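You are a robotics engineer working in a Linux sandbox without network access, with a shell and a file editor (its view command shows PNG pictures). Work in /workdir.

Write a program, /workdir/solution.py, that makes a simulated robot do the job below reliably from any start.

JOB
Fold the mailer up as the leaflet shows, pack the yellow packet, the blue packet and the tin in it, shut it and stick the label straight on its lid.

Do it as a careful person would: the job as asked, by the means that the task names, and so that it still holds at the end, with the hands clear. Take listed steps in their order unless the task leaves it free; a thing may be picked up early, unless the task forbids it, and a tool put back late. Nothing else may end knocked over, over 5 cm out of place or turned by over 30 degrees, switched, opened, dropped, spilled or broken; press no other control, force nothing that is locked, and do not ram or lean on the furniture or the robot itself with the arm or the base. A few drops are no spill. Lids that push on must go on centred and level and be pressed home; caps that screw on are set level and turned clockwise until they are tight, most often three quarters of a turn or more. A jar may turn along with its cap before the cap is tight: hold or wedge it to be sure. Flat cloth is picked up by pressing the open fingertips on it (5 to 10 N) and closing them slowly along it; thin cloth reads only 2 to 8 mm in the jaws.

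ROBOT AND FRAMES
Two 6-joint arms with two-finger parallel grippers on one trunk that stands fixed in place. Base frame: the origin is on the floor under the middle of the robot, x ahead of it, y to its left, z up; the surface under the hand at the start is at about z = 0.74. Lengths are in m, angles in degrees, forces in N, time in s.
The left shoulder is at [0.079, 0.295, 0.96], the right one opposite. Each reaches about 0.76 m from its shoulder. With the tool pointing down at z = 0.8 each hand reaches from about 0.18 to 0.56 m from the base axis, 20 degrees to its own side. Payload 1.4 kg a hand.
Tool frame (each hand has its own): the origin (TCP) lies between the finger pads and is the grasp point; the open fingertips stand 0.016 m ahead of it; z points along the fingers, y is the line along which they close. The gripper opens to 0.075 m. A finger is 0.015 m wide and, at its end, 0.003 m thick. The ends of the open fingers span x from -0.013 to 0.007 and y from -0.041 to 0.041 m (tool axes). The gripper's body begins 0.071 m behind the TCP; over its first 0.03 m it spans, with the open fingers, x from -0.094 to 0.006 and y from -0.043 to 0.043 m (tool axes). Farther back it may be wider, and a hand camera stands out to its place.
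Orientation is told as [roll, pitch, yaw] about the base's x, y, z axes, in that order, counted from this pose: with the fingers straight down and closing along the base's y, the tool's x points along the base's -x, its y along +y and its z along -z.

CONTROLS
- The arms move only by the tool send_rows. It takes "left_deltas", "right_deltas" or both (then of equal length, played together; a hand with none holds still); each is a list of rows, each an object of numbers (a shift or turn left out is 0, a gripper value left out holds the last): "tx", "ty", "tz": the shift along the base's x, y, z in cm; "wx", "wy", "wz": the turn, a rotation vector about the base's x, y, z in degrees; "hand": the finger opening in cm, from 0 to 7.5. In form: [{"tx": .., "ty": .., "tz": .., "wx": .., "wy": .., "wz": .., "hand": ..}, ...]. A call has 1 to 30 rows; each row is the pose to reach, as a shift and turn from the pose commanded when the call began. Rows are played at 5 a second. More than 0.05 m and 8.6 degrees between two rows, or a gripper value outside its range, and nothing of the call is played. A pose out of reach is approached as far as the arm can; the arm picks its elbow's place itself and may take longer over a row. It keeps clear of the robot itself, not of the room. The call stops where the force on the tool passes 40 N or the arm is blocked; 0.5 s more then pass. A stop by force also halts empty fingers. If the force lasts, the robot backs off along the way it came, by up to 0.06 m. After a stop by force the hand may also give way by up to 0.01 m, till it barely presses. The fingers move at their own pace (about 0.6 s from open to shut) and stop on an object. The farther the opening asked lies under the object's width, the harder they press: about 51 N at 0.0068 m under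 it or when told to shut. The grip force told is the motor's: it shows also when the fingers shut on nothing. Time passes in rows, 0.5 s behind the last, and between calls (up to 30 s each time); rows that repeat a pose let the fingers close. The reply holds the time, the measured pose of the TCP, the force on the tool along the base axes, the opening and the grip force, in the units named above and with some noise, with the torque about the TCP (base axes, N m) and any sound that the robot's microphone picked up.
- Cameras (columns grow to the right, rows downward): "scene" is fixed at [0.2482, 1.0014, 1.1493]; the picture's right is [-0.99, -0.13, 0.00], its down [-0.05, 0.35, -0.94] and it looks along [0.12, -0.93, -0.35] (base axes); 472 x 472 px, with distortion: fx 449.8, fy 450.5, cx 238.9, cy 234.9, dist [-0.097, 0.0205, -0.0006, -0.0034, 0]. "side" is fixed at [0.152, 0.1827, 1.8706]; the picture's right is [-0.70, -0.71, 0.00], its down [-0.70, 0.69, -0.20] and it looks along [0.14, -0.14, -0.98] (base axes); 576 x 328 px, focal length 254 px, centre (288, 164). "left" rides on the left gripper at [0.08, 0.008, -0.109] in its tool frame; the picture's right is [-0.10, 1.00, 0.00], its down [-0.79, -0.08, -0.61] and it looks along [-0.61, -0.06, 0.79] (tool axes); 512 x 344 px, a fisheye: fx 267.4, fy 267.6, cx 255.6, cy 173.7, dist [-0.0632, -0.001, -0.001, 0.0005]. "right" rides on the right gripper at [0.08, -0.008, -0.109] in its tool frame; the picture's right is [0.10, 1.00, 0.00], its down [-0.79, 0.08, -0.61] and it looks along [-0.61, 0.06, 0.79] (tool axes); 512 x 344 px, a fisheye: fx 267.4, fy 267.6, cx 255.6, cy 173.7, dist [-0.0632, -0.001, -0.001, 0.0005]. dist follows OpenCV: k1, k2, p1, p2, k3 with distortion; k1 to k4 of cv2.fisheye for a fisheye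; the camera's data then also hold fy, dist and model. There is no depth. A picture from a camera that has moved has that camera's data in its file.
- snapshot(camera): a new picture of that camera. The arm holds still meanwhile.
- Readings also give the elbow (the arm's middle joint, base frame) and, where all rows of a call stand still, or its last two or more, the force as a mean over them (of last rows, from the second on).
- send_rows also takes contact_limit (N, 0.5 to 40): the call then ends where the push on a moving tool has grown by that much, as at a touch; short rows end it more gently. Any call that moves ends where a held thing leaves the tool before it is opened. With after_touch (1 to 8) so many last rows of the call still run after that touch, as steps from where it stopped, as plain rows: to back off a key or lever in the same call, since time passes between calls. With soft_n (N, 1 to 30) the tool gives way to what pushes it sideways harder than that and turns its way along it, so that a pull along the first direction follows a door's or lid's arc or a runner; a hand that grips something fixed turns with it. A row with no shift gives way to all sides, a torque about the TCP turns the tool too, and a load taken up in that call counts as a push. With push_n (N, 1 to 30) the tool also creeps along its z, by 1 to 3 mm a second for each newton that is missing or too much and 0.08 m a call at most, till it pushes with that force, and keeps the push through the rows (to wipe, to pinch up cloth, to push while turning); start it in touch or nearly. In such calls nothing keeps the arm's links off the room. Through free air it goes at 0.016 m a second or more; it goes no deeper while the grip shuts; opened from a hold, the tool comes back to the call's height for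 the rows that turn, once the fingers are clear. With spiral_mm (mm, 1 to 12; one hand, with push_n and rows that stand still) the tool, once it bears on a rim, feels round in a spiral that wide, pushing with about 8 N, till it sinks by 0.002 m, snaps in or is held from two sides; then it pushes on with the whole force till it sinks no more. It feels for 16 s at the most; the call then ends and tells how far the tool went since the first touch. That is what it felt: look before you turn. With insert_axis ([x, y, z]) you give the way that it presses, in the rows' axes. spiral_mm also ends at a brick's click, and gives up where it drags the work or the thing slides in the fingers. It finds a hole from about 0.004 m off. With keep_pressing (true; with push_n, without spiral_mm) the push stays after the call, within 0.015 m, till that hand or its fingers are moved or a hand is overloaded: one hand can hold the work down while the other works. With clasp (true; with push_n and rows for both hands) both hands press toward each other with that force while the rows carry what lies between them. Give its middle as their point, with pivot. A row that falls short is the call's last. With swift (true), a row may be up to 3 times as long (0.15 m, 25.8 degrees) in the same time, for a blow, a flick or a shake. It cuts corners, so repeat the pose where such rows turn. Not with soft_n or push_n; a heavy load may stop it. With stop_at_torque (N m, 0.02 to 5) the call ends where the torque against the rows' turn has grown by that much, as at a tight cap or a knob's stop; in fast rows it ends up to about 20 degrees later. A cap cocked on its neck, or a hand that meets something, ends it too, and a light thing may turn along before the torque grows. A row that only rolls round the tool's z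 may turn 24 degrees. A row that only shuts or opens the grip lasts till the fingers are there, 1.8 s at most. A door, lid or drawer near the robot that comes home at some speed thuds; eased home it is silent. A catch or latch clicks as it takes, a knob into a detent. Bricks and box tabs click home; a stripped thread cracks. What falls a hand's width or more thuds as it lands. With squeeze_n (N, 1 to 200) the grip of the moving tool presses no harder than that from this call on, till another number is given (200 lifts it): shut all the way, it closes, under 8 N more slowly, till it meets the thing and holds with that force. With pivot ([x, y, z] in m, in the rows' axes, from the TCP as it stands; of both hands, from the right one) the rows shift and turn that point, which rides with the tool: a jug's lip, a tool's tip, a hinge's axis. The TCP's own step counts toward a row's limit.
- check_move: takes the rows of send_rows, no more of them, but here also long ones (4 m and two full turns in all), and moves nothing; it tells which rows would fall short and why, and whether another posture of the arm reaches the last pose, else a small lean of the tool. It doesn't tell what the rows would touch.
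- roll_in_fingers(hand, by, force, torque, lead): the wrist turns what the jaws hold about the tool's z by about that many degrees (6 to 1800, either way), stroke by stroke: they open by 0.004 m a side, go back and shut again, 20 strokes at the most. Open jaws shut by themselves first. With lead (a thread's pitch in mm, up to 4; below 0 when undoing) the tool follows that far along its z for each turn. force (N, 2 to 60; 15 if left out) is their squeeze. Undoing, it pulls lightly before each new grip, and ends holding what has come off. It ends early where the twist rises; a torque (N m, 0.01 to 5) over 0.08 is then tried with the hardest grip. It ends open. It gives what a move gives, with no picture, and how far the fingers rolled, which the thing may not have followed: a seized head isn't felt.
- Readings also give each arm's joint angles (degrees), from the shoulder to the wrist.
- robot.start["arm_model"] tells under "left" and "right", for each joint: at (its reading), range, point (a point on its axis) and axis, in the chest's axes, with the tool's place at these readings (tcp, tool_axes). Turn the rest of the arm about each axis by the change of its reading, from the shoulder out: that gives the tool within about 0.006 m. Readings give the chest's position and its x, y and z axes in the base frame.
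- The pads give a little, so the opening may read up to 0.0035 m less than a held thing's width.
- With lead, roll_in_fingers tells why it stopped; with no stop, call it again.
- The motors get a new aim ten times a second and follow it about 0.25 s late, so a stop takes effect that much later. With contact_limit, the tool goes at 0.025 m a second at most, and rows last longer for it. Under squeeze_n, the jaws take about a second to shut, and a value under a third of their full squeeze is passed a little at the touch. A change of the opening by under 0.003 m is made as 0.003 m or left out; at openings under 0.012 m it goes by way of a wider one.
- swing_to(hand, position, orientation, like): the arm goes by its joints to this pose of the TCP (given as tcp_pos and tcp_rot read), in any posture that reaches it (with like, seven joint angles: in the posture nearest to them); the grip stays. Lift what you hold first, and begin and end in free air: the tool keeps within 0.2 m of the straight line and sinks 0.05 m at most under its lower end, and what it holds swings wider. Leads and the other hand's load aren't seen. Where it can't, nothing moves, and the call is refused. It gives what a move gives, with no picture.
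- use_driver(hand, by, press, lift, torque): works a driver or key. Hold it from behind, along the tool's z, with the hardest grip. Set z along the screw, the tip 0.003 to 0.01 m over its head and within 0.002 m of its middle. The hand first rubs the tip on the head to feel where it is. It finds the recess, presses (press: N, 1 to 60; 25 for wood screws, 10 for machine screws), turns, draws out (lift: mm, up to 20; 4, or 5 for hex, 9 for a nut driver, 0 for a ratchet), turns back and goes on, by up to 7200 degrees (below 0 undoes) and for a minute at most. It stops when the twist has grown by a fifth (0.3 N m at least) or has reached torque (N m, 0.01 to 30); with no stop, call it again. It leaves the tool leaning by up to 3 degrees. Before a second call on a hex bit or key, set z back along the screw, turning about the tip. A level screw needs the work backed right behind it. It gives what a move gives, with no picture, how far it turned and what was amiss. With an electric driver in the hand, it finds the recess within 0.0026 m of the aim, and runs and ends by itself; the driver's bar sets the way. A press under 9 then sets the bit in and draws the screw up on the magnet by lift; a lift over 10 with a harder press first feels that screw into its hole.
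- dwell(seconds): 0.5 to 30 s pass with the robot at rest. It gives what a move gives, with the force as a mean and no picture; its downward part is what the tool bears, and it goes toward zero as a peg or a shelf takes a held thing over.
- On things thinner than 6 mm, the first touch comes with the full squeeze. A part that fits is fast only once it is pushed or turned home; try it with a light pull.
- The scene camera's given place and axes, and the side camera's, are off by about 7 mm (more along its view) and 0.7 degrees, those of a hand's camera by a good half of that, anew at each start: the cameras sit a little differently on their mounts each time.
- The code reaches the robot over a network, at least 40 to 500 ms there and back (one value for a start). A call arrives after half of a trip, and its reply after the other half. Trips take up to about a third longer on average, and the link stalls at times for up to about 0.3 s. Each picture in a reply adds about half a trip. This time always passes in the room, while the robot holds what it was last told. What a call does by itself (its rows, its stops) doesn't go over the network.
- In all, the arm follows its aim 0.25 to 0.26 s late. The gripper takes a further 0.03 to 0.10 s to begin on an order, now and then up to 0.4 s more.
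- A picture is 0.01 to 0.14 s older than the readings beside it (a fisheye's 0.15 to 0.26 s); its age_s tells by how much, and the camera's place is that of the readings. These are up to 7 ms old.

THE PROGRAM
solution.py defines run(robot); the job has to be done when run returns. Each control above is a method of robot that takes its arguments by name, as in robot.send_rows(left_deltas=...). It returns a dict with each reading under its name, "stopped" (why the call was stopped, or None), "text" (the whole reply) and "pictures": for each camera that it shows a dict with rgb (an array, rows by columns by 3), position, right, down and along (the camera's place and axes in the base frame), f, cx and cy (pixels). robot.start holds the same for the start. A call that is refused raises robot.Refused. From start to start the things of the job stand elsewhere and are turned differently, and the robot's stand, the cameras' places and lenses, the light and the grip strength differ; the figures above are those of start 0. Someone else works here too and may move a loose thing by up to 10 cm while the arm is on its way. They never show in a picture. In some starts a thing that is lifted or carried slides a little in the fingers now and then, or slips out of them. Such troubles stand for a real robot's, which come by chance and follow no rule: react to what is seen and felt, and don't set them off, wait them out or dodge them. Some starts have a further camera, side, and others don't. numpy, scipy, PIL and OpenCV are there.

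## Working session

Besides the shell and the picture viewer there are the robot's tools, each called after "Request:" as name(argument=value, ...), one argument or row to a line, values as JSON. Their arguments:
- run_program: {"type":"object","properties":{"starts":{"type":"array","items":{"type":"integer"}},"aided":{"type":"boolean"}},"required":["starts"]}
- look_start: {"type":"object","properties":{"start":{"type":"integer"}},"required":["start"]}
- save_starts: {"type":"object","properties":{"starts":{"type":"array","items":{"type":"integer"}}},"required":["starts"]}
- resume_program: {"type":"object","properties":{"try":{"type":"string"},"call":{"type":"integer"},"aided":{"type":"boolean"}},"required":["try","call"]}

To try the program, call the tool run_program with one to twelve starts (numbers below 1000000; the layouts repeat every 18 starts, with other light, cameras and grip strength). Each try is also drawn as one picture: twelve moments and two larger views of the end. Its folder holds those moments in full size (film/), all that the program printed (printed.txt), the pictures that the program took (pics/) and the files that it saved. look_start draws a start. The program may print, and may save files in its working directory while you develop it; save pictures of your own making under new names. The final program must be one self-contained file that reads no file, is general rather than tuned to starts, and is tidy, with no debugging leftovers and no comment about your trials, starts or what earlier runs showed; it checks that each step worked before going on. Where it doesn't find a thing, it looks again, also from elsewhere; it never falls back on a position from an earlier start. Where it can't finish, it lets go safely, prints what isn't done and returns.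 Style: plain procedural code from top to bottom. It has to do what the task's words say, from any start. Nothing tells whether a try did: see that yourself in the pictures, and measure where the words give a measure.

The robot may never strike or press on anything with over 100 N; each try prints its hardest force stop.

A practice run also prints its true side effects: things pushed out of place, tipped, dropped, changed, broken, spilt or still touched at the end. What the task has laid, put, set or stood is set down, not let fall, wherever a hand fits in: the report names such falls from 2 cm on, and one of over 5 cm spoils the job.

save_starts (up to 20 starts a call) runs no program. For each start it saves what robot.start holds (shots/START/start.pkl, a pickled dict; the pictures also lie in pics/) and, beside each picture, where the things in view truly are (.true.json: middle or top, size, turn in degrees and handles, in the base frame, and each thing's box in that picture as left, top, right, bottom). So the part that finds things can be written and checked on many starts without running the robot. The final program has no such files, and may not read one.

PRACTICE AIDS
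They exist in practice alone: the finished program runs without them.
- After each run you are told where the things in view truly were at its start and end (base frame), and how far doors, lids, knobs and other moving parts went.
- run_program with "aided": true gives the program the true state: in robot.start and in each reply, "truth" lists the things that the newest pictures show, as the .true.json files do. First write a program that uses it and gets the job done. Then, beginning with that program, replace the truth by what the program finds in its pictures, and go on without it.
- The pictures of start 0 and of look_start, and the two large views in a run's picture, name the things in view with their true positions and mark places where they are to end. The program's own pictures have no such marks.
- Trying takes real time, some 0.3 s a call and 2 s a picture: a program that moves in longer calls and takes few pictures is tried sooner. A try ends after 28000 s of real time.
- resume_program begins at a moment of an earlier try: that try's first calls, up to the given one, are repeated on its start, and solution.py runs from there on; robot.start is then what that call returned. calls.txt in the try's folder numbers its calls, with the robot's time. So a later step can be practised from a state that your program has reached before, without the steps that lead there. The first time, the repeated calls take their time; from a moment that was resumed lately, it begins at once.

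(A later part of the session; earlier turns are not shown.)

```bash
cd /workdir; ls runs | tail -15; ls runs/091_start267 runs/091_start267/* | head -80
```

```text
090_start250
090_start253
090_start257
091_start243
091_start254
091_start255
091_start256
091_start258
091_start261
091_start262
091_start263
091_start266
091_start267
091_start268
091_start269
runs/091_start267/calls.txt
runs/091_start267/ck_calibrate.pkl
runs/091_start267/ck_clear_goods.pkl
runs/091_start267/ck_face_robot.pkl
runs/091_start267/ck_fold_flaps.pkl
runs/091_start267/ck_fold_long_walls.pkl
runs/091_start267/ck_fold_sides.pkl
runs/091_start267/ck_front.pkl
runs/091_start267/ck_lean.pkl
runs/091_start267/ck_lears.pkl
runs/091_start267/ck_lrolled.pkl
runs/091_start267/ck_pack.pkl
runs/091_start267/ck_pushed.pkl
runs/091_start267/ck_rears.pkl
runs/091_start267/ck_rrolled.pkl
runs/091_start267/ck_rside.pkl
runs/091_start267/ck_set_out.pkl
runs/091_start267/ck_shut.pkl
runs/091_start267/ck_turn_blank.pkl
runs/091_start267/film.png
runs/091_start267/loc01.pkl
runs/091_start267/loc02.pkl
runs/091_start267/loc03.pkl
runs/091_start267/loc04.pkl
runs/091_start267/loc05.pkl
runs/091_start267/loc06.pkl
runs/091_start267/loc07.pkl
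runs/091_start267/loc08.pkl
runs/091_start267/loc09.pkl
runs/091_start267/loc10.pkl
runs/091_start267/loc11.pkl
runs/091_start267/loc12.pkl
runs/091_start267/loc13.pkl
runs/091_start267/loc14.pkl
runs/091_start267/loc15.pkl
runs/091_start267/loc16.pkl
runs/091_start267/loc17.pkl
runs/091_start267/loc18.pkl
runs/091_start267/loc19.pkl
runs/091_start267/loc20.pkl
runs/091_start267/loc21.pkl
runs/091_start267/loc22.pkl
runs/091_start267/loc23.pkl
runs/091_start267/loc24.pkl
runs/091_start267/loc25.pkl
runs/091_start267/loc26.pkl
runs/091_start267/loc27.pkl
runs/091_start267/loc28.pkl
runs/091_start267/loc29.pkl
runs/091_start267/loc30.pkl
runs/091_start267/loc31.pkl
runs/091_start267/loc32.pkl
runs/091_start267/loc33.pkl
runs/091_start267/loc34.pkl
runs/091_start267/loc35.pkl
runs/091_start267/loc36.pkl
runs/091_start267/loc37.pkl
runs/091_start267/loc38.pkl
runs/091_start267/loc39.pkl
runs/091_start267/loc40.pkl
runs/091_start267/loc41.pkl
runs/091_start267/loc42.pkl
runs/091_start267/loc43.pkl
runs/091_start267/loc44.pkl
runs/091_start267/loc45.pkl
runs/091_start267/loc46.pkl
runs/091_start267/loc47.pkl
runs/091_start267/loc48.pkl
runs/091_start267/loc49.pkl
runs/091_start267/log.txt
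runs/091_start267/printed.txt
runs/091_start267/solution.py

runs/091_start267:
calls.txt
ck_calibrate.pkl
ck_clear_goods.pkl
ck_face_robot.pkl
ck_fold_flaps.pkl
ck_fold_long_walls.pkl
```

```bash
cd /workdir; cat src/e_lid.py src/g_run.py
```

```text
# ---------------------------------------------------------------- packing and shutting

def lean_lid():
    """Bend the lid back, out of the wrist's way, while the left hand holds its side wall."""
    use_tip("right")

    def place(angle, push=0):
        along, across = np.array([0, sind(angle), cosd(angle)]), np.array([0, cosd(angle), -sind(angle)])
        R = lean(135, np.interp(angle, (-12, 66), (70, 50)), 8)
        return at((45, 54, 74.5) + 75 * along - 4 * across, R), pushing(*(push * across))

    start = place(-25)[0]
    travel("right", shifted(start, pushing(0.05, -0.03, 0.01)), 0, rest=0)
    go("right", [start] + [place(a, 1.8) for a in (0, 20, 40, 64)], step=0.015)
    sh("right", "leant")  #DBG
    go("right", [place(40), place(10), shifted(start, pushing(0.1, -0.03, 0.01))], step=0.025, rest=0)
    go("right", at((210, -30, 200), lean(170, 45)))
    expect({"lid": -23})
    return S["angles"]["lid"] < -13


def lies_inside(name):
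    """Whether the good shows inside the mailer, from above its left wall."""
    glide("left", at((-100, 0, 130), lean(0, 18)), OPEN)
    top = [(x, y, 3 + (len(S["packed"]) + 1) * GOOD[2]) for x in range(-70, 71, 4) for y in range(-46, 47, 4)]
    share = colour_mask(look("left"), name, apply(S["box"], np.array(top) / 1000)).mean()
    print("#DBG inside", name, share)
    return share > 0.05


def pack_good(name):
    """Stack a good in the middle of the mailer."""
    def held(x, z):
        return good_grasp(S["box"] @ pose(p=np.array([x + 4, 4, z]) / 1000), tilt)

    _, tilt = pick_good([name])
    floor = 3 + len(S["packed"]) * GOOD[2]
    glide("left", held(-270, 35))
    find_mailer("lid")
    if holds_good():
        go("left", [held(-175, 35), held(-175, 92), held(0, 92)], rest=1)
    if holds_good():
        set_down(held(0, floor))
        go("left", held(0, 92), rest=0)
    packed = lies_inside(name)
    go("left", [held(-130, 92), held(-270, 70)], rest=0)
    sh("left", "packed")  #DBG
    if packed:
        S["packed"].append(name)
        del S["goods"][name]
    else:
        search_goods([name])
    return packed


def hold_wing():
    """The left hand takes the upright lid by its faces, reaching over the flat wing."""
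    def grasp(y, back=0):
        R = lean(0, 54, 180)
        return at(np.array([-66, y, np.interp(y, (54, 80), (126, 120))]) - R[:, 2] * back, R)

    use_tip("left")
    start = on_panel("lid", 0, 183)[1] + 2
    travel("left", grasp(start, 90), OPEN, rest=0)
    go("left", grasp(start), step=0.02)
    sh("left", "round")  #DBG
    closing = zip(np.linspace(start, 54, 7)[1:], (60, 45, 30, 18, 10, 0))
    go("left", [(grasp(y), np.zeros(3), opening) for y, opening in closing], squeeze_n=200)
    sh("left", "gripped")  #DBG
    if holds_card("left"):
        go("left", (grasp(54), -4 * UP))
        return True
    let_go("left", OPEN, 90)
    find_mailer("lid")
    return False


def fold_tuck():
    """Push the tuck flap over, as hard as it takes, while the left hand holds the lid against the push."""
    use_tip("right")
    hold = S["aim"]["left"]

    def place(angle, push=0):
        heading, tilt = (np.interp(angle, (-12, 70, 140), row) for row in ((182, 186, 174), (62, 52, 46)))
        along, across = np.array([0, -sind(angle), cosd(angle)]), np.array([0, cosd(angle), sind(angle)])
        hinge = (30, 54 - push * cosd(min(angle, 100)), 179)
        return at(hinge + 57 * along + 5 * across, lean(heading, tilt, -10)), pushing(*(-push * across))

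    start = place(-20)[0]
    travel("right", shifted(start, pushing(0.075, -0.04, 0)), 0, rest=0)
    go("right", [shifted(start, pushing(0.065, 0, 0)), start], step=0.02, rest=0)
    push = 6.0
    for angle in (15, 35, 55, 75, 95, 117, 140):
        for _ in range(3):
            T, F = place(angle, push)
            move({"right": [(T, F)], "left": [(hold, pushing(0, 0.7 * push * cosd(angle), -3))]}, step=0.012)
            lag = (apply(T, TIP / 1000) - apply(true_pose("right"), TIP / 1000)) @ unit(F) * 1000
            sh("right", "tuck %d %.1f" % (angle, push))  #DBG
            push = np.clip(push + 0.2 * lag, 2, 7.5)
            if lag < 7:
                break
    away = [place(a) for a in (115, 90, 60)] + [shifted(place(60)[0], pushing(0.13, 0, 0))]
    move({"right": away, "left": [(hold, -4 * UP)]}, step=0.015, rest=0)
    sh("right", "tucked")  #DBG
    expect({"tuck": 74})
    return S["angles"]["tuck"] > 62


# For a wing at -18, 80 and 162 degrees: the tool's heading, tilt and roll, and the fingertip's height.
WING_PUSH = ((3, 2, -42), (54, 62, 75), (5, 41, 80), (136, 126, 136))


def fold_wing(hand, give=0):
    """Turn a wing in, and on against the lid, which gives way by so many mm meanwhile."""
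    sg = SIDE[hand]
    use_tip(hand)

    def place(angle, push=0):
        heading, tilt, roll, z = (np.interp(angle, (-18, 80, 162), row) for row in WING_PUSH)
        along, across = np.array([sg * cosd(angle), -sind(angle), 0]), np.array([sg * sind(angle), cosd(angle), 0])
        y = 54 + give * np.interp(angle, (-18, 20, 90, 140, 164), (0.3, -0.17, 0, 0.42, 1))
        R = lean(90 + sg * (90 + heading), tilt, roll * sg)
        return at((79.3 * sg, y, z) + 46 * along + 5 * across, R), pushing(*(-push * across))

    start = place(-22)[0]
    beside = [shifted(start, pushing(0.055 * sg, -0.04, 0.005)), shifted(start, pushing(0.045 * sg, 0, 0.005))]
    go(hand, beside + [start], 0, step=0.025, rest=0)
    go(hand, [place(a, 1.8) for a in (0, 25, 50, 80, 110, 140, 164)], step=0.012, rest=15)
    sh(hand, "wing")  #DBG
    folded_in = is_resisted(hand)
    go(hand, [place(a) for a in (140, 110, 78)], step=0.012, rest=0)
    go(hand, shifted(place(78)[0], pushing(0.06 * sg, 0, 0)), rest=0)
    sh(hand, "winged")  #DBG
    expect({f"{hand} wing": 91, "lid": 0})
    return folded_in and S["angles"][f"{hand} wing"] > 60


def steady_front():
    """The right hand holds the front wall, low enough to stay under the tuck flap."""
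    grasp = at((30, -55, 51), lean(180, 50))
    above = shifted(backed(grasp, 20), pushing(0, -0.008, 0.05))
    travel("right", above, 30, rest=0)
    go("right", grasp, step=0.02)
    go("right", grasp, 0)
    sh("right", "front")  #DBG
    if holds_card("right"):
        go("right", (grasp, -4 * UP))
        return True
    go("right", [(grasp, np.zeros(3), 30), above])
    locate()
    return False


def nod_lid():
    """The left hand bends the lid forward so that it stays upright."""
    hold = inv(S["box"]) @ S["aim"]["left"]
    nod = folded({"back": 90, "lid": 24})["lid"] @ inv(folded({"back": 90})["lid"])
    go("left", [(S["box"] @ between(np.eye(4), nod, share) @ hold, -4 * UP) for share in (0.5, 1, 0)], twist=4)


def follow_mailer(angles):
    """Take the mailer's new place if it has slid."""
    known = S["box"]
    expect(angles)
    if gap(known, S["box"])[0] < 0.015:
        S["box"] = known


def lower_lid():
    """Pinch the tuck flap toward the lid, lead its edge in behind the front wall, and push the lid down."""
    start = S["angles"]["lid"] - 14
    use_tip("left")

    def place(angle, tilt, opening, load=1.0, lift=0):
        R = turn((1, 0, 0), tilt) @ lean(0, np.interp(angle, (0, 40), (34, 22)))
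        along, across = np.array([0, -sind(angle), cosd(angle)]), np.array([0, cosd(angle), sind(angle)])
        point = (-10, 54, 74.5 + lift) + 75 * along + 1.5 * across
        return at(point, R, (0, opening / 2, 16)), pushing(*(-load * (1.5 * across + 2 * along))), opening

    def pressed(angle, tilt, opening, load):
        return place(angle, tilt, opening)[0], -load * UP, opening

    above = place(start, 6, 68, 0, 72)[0]
    go("left", [shifted(above, pushing(-0.12, 0, 0)), above], 68, rest=0)
    go("left", place(start, 3, 68, 0, 45), step=0.02, rest=0)
    go("left", place(start + 3, 0, 66, 0.3, 2), step=0.01)
    sh("left", "over")  #DBG
    for angle, tilt, opening in ((5, 0, 52), (22, 0, 45), (40, 19, 44), (52, 30, 44), (65, 38, 44), (66, 24, 44)):
        if angle > start:
            go("left", place(angle, tilt, opening), step=0.01, twist=4)
            sh("left", "shut %d" % angle)  #DBG
            if width("left") > 56 and angle > 5:  # the flap's edge is wedged against the finger
                go("left", (S["aim"]["left"], np.zeros(3), OPEN))
                let_up("left", 75)
                find_mailer("lid", "tuck")
                return False
            if angle == 22:
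                follow_mailer({"lid": 22, "tuck": 114})
    go("left", pressed(70, 8, 44, 3.2), step=0.01, twist=4)
    sh("left", "shut 70")  #DBG
    go("left", [pressed(70 + i, 8, 44 + 3 * i, 3.5) for i in range(1, 11)])
    sh("left", "shut 80")  #DBG
    go("left", [pressed(91, 6, 74, 3.5), pressed(91, 6, 74, 8)], step=0.005, rest=5)
    sh("left", "pressed")  #DBG
    let_up("left", 60, 0.006)
    go("left", shifted(S["aim"]["left"], pushing(-0.06, 0, 0.04)))
    S["angles"].update(tuck=88, lid=50)
    expect({"lid": 90})
    if S["angles"]["lid"] > 65:
        return True
    locate("lid", "tuck")
    return False


def press_lid():
    """Press the lid home near its front edge."""
    R, z = lean(0, 22), max(on_panel("lid", 0, 212)[2] + 4, 78)
    go("left", at((0, -30, z + 40), R), 0, rest=0)
    press("left", 0, -30, R, (0, 0, -2), z)
    go("left", [(at((0, -30, 77), R), -load * UP) for load in (4, 12)], step=0.004, rest=5)
    sh("left", "home")  #DBG
    let_up("left", 60, 0.006)
    go("left", at((-70, -45, 170), R), OPEN)
    expect({"lid": 90})
    return S["angles"]["lid"] > 82


def pack():
    """The goods go in one after the other."""
    repeat(lean_lid, "the lid could not be bent back")
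    let_go("left", 40, 70)
    go("left", at((-190, -20, 110), lean(0, 20)))
    checkpoint("lean")  #DBG
    for name in HUES:
        repeat(pack_good, f"the {name} slipped out again and again", name)


def fold_flaps():
    """Fold the tuck flap and both wings in on the upright lid."""
    find_mailer("lid")
    repeat(hold_wing, "the lid could not be grasped")
    nod_lid()
    expect({"lid": 0})
    repeat(fold_tuck, "the tuck flap could not be folded")
    repeat(fold_wing, "the right wing could not be folded", "right")
    repeat(steady_front, "the front wall could not be grasped")
    let_go("left", 40, 105)
    locate("lid")
    repeat(fold_wing, "the left wing could not be folded", "left", 24)
    go("right", S["aim"]["right"], 30)
    go("right", [shifted(backed(S["aim"]["right"], 30), UP * 0.04), shifted(S["aim"]["right"], pushing(0.13, 0, 0.05))])
    find_mailer("lid")


def shut():
    repeat(lower_lid, "the lid could not be tucked in")
    repeat(press_lid, "the lid does not go home")


# ---------------------------------------------------------------- the job

def withdraw(hand):
    """Set down a good that is held, let go, and take the hand up and out of the way."""
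    S["aim"][hand] = true_pose(hand)
    if hand == "left" and holds_good() and S["grip"][hand] == 0:
        for _ in range(60):
            go(hand, shifted(S["aim"][hand], -0.004 * UP))
            if true_pose(hand)[2, 3] > S["aim"][hand][2, 3] + 0.005:
                break
    go(hand, S["aim"][hand], min(width(hand) + 20, OPEN))
    draw_back(hand, 80)
    glide(hand, shifted(parked(hand), UP * 0.05))


STEPS = (("finding the blank", calibrate),
         ("finding the goods and the label", set_out),
         ("making room", clear_goods),
         ("turning the blank", turn_blank),
         ("the front and back walls", fold_long_walls),
         ("turning the mailer", face_robot),
         ("the side walls", fold_sides),
         ("packing", pack),
         ("the lid's flaps", fold_flaps),
         ("shutting", shut),
         ("the label", label_mailer))


def run(robot):
    """Do the steps in their order; where one cannot be done, let go and say what is left."""
    start_up(robot)
    for i, (_, step) in enumerate(STEPS):
        try:
            step()
            checkpoint(step.__name__)  #DBG
        except (Failed, robot.Refused, ValueError) as trouble:
            print(f"Stopped because {trouble}. Not done: {', '.join(name for name, _ in STEPS[i:])}.")
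            for hand in HANDS:
                with suppress(Failed, robot.Refused, ValueError):
                    withdraw(hand)
            return
    print("The mailer is folded, packed, shut and labelled.")
```

```bash
cd /workdir; grep -n "checkpoint\|CHECK" runs/091_start267/log.txt | cut -c1-150; wc -l runs/091_start267/log.txt; tail -95 runs/091_start267/log.txt | cut -c1-260
```

```text
277 runs/091_start267/log.txt
leant r t672 44,118,114 e -1,-1,3 F 1,-4,2 w0.0 lid=-52 bw=85 |404 91 742 -83 t0
LOC 32 t677 share 0.76 doubt 1.0 moved 0,0,1 err 1.1,-0.3,0.1 t0 lid -23(1)/-25
CK lean 396
see yellow packet [ 0.488  0.545 75.53 ] err -6,-0,-0.6
see blue packet [ 0.326  0.546 75.964] err -8,-2,-0.1
see tin [ 0.405  0.542 75.964] err 8,3,0.9
picked l t698 -442,128,2 e 1,-2,-3 F 0,-0,0 w44.4 lid=-25 |404 91 741 -83 t0
LOC 33 t707 share 0.82 doubt 1.4 moved -3,-1,1 err -1.4,-0.9,0.9 t0 lid -21(2)/nan
set l t715 2,-2,3 e -2,-6,-5 F 1,1,2 w44.4  |404 91 741 -83 t0
#DBG inside yellow packet 0.13310185185185186
packed l t722 -267,4,74 e -1,0,-1 F 0,-2,1 w75.1  |403 91 741 -82 t0
see blue packet [ 0.327  0.545 75.579] err -7,-1,-0.5
see tin [ 0.407  0.54  74.745] err 7,0,-0.3
picked l t736 -459,-24,3 e 1,-3,-2 F 0,0,0 w44.8 lid=-24 |403 91 741 -82 t0
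LOC 34 t744 share 0.80 doubt 1.4 moved 0,-1,0 err -1.0,-0.5,0.1 t0 lid -21(2)/nan
set l t752 1,2,22 e -3,-2,-3 F -1,-1,3 w44.8  |402 95 741 -82 t0
#DBG inside blue packet 0.12731481481481483
packed l t759 -266,2,74 e -0,-2,-2 F -0,-1,-0 w74.7  |402 95 741 -82 t0
see tin [ 0.407  0.541 75.005] err 7,0,-0.1
picked l t773 -446,57,3 e -0,-2,-2 F 0,-0,0 w45.1 lid=-24 |402 95 741 -82 t0
LOC 35 t782 share 0.85 doubt 1.4 moved -4,-1,0 err -1.0,-1.0,0.5 t0 lid -22(2)/nan
set l t789 8,5,47 e 4,1,6 F 1,-0,7 w45.5 lid=-24 |402 95 741 -82 t0
#DBG inside tin 0.08333333333333333
packed l t796 -269,3,75 e -3,-1,-1 F 0,-1,-0 w75.1  |402 95 741 -82 t0
CK pack 455
LOC 36 t796 share 0.84 doubt 1.2 moved -1,1,-0 err -1.5,0.1,0.3 t0 lid -22(1)/nan
round l t807 -65,77,120 e 1,-2,-0 F -0,0,0 w75.1 lid=-24 |402 95 741 -82 t0
gripped l t810 -65,54,127 e 1,-0,1 F -1,2,-1 w2.2  |404 97 743 -81 t1
LOC 37 t815 share 0.86 doubt 1.1 moved -0,-0,0 err 0.1,0.6,-0.2 t0 lid -2(1)/-1
tuck 15 6.0 r t822 31,29,224 e 1,-9,-12 F -1,8,1 w0.0 llw=3 tf=14 lid=4 |401 99 742 -85 t0
tuck 35 3.6 r t823 32,28,223 e 2,6,-5 F -0,6,1 w0.0 llw=3 tf=14 lid=4 |400 99 741 -85 t0
tuck 55 4.0 r t825 32,23,221 e 2,16,5 F -0,6,4 w0.0 llw=3 tf=19 lid=4 |400 99 741 -85 t0
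tuck 55 6.6 r t826 31,8,209 e 1,2,-7 F -1,5,3 w0.0 llw=3 tf=47 lid=4 |400 99 741 -85 t0
tuck 75 5.7 r t827 35,-8,188 e 5,-7,-11 F -0,2,3 w0.0 tf=84 lid=3 |402 98 741 -84 t0
tuck 95 3.2 r t829 32,-7,173 e 2,-4,-6 F -0,1,3 w0.0 tf=101 |402 97 741 -83 t0
tuck 117 2.0 r t830 28,0,159 e -2,-1,1 F 0,-1,3 w0.0 tf=117 |403 97 741 -83 t0
tuck 140 2.4 r t832 30,17,141 e -0,3,2 F 1,-3,2 w0.0 tf=141 |404 97 741 -82 t0
tucked r t835 160,9,211 e 0,2,-0 F -0,4,0 w0.0 tf=74 |404 97 741 -82 t0
LOC 38 t835 share 0.74 doubt 1.1 moved -0,2,-1 err -0.5,-0.5,0.2 t0 tuck 76(1)/74
wing r t846 38,40,136 e 1,3,0 F 1,-0,1 w0.0 rlw=168 tf=74 |404 97 742 -81 t0
#DBG ahead 2.7
winged r t850 153,10,127 e -1,-1,1 F -0,1,0 w0.0 rlw=96 tf=74 |404 97 742 -81 t0
LOC 39 t850 share 0.86 doubt 1.0 moved -1,0,0 err -1.5,-0.1,-0.4 t0 right wing 101(3)/96 lid -0(1)/0
front r t856 30,-55,50 e 0,-0,-1 F 1,-1,0 w2.2 tf=74 |403 99 742 -82 t0
LOC 40 t860 share 0.86 doubt 1.0 moved -4,-3,0 err -3.1,-2.2,1.1 t0 lid 1(1)/0
wing l t876 -37,60,134 e -1,-1,-2 F -1,-1,0 w0.0 llw=153 lid=-16 tf=74 |403 99 741 -82 t0
#DBG ahead -1.2
winged l t880 -155,9,126 e -1,-0,-0 F 2,-1,-0 w0.0 llw=88 rlw=96 |403 99 741 -82 t0
LOC 41 t880 share 0.84 doubt 0.9 moved 0,1,-1 err -2.9,-1.1,0.4 t0 left wing 92(9)/88 lid -4(1)/nan
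LOC 42 t884 share 0.80 doubt 1.1 moved 2,1,0 err -1.1,-0.5,0.4 t0 lid -2(1)/nan
CK fold_flaps 511
over l t891 -10,29,151 e 0,-10,1 F 0,-0,3 w65.5 tf=114 lid=8 llw=88 rlw=96 |404 99 741 -82 t0
shut 5 l t893 -13,11,144 e -3,-12,-5 F 0,1,1 w50.0 tf=114 lid=16 llw=88 rlw=96 |404 102 741 -82 t0
shut 22 l t895 -13,-0,140 e -3,-5,-4 F 1,2,2 w43.3 tf=114 lid=23 llw=88 rlw=96 |399 101 741 -81 t0
LOC 43 t895 share 0.81 doubt 1.9 moved -6,-4,-0 err -4.7,-1.1,-0.8 t0 lid 23(1)/23 tuck 115(1)/114
shut 40 l t898 -12,-19,121 e -2,-5,-5 F 1,1,2 w43.3 tf=114 lid=42 llw=88 rlw=96 |399 101 741 -81 t0
shut 52 l t899 -12,-26,108 e -2,-3,-3 F 1,1,1 w42.9 tf=114 lid=52 llw=89 rlw=96 |399 101 741 -81 t0
shut 65 l t901 -11,-30,96 e -1,1,2 F -1,-1,3 w42.9 tf=114 lid=61 llw=89 rlw=96 |400 101 741 -81 t0
shut 66 l t903 -11,-28,101 e -1,6,3 F -1,-1,2 w42.5 tf=109 lid=60 llw=89 rlw=95 |402 100 741 -81 t0
shut 70 l t904 -11,-32,100 e -1,6,2 F -0,-1,3 w42.5 tf=107 lid=65 llw=89 rlw=93 |402 100 741 -81 t0
shut 80 l t908 -9,-40,92 e 1,16,8 F -1,2,6 w73.6 tf=107 lid=66 llw=89 rlw=93 |401 100 741 -81 t0
pressed l t910 -9,-38,89 e 1,20,18 F -3,-3,17 w73.6 tf=106 lid=67 llw=89 rlw=90 |401 100 741 -81 t0
LOC 44 t915 share 0.86 doubt 1.6 moved -5,-14,4 err -2.7,0.4,-0.5 t0 lid 60(1)/58
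LOC 45 t915 share 0.91 doubt 1.7 moved 0,0,0 err -2.6,0.4,-0.5 t0 lid 58(1)/58 tuck 107(1)/108
#DBG again the lid could not be tucked in ()
over l t921 -12,-34,125 e -2,-2,-4 F 0,-0,0 w67.3 tf=108 lid=58 llw=89 rlw=90 |388 100 741 -77 t0
shut 52 l t924 -16,-29,104 e -6,-6,-7 F 1,1,-0 w43.7 tf=108 lid=58 llw=89 rlw=90 |388 100 741 -77 t0
shut 65 l t926 -14,-31,92 e -4,0,-2 F -1,-0,3 w44.0 tf=107 lid=65 llw=89 rlw=90 |390 99 741 -77 t0
shut 66 l t927 -14,-31,97 e -4,3,-1 F -1,-1,1 w43.7 tf=106 lid=65 llw=89 rlw=90 |391 99 741 -77 t0
shut 70 l t929 -13,-32,101 e -3,6,2 F -2,-1,4 w44.0 tf=106 lid=66 llw=89 rlw=90 |391 99 741 -77 t0
shut 80 l t932 -11,-42,92 e -1,15,8 F -1,2,6 w74.0 tf=106 lid=66 llw=89 rlw=90 |389 99 741 -77 t0
pressed l t935 -10,-39,89 e -0,19,18 F -4,-3,19 w74.0 tf=106 lid=68 llw=89 rlw=89 |389 98 741 -77 t0
LOC 46 t940 share 0.74 doubt 1.6 moved 0,-11,4 err -4.0,-0.1,-0.7 t0 lid 91(1)/60
home l t947 -4,-34,104 e -4,-4,27 F -6,-2,30 w0.0 tf=105 lid=68 llw=88 rlw=88 |384 90 741 -72 t0
LOC 47 t952 share 0.76 doubt 1.2 moved 11,3,2 err -1.1,-0.7,-0.0 t0 lid 89(2)/59
CK shut 557
see label [   0.569   -0.305 -124.   ] err 9,-3,-1.1
LOC 48 t974 share 0.73 doubt 1.4 moved 6,16,0 err 4.0,-4.7,-1.0 t0 
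CK pushed 568
#DBG way (1, 20) 12.0 [  0.4291  -0.0636 -81.9227]
#DBG fit_label 0.9838709677419355 [-5.9312  1.2757 -2.7896]
#DBG fit_label 0.9838709677419355 [-5.9331  1.2764 -2.7768]
#DBG fit_label 0.9838709677419355 [-6.0086  1.3328 -2.8794]
hover t984 w75.1 near -1,-52.5,45.7 far 20,64 lab [ 0.  0. -0.] -123.0 0 [-1.  1.]
hooked t1005 w75.1 near -6,-28.2,7.3 far 45,26 lab [ 0.  5. 12.] -123.0 0 [ 0. 25.]
closing t1014 w21.5 near -5,-29.3,5.2 far -8,10 lab [ 0.  5. 12.] -123.0 0 [ 0. 25.]
off t1023 w0.4 near -5,31.5,107.7 far 32,108 lab [-1. 34. 83.] -123.0 78 [ 39. 127.]
#DBG spots 0.40896225
LOC 49 t1027 share 0.77 doubt 1.6 moved -9,2,1 err -4.8,-2.4,-0.4 t0 
label above t1028 w0.40 [0.442, -0.073, 0.877] [ 17.  17. 137.] yaw -82.0/-81 tilt 63 [0.837, 0.917]
label laid t1035 w0.40 [0.446, -0.072, 0.841] [ 19.  19. 101.] yaw -83.0/-82 tilt 23 [0.816, 0.865]
label lifted t1054 w75.10 [0.391, -0.082, 0.846] [ 18.  19. 106.] yaw -88.0/-87 tilt 44 [0.816, 0.876]
label pressed t1091 w0.40 [0.423, -0.082, 0.862] [ 18.  94. 122.] yaw -82.0/-83 tilt 70 [0.819, 0.905]
#DBG stuck 0.40795627 [ -0.0522   0.0094 -17.    ]
Stopped because the label does not lie straight on the lid. Not done: the label.
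```

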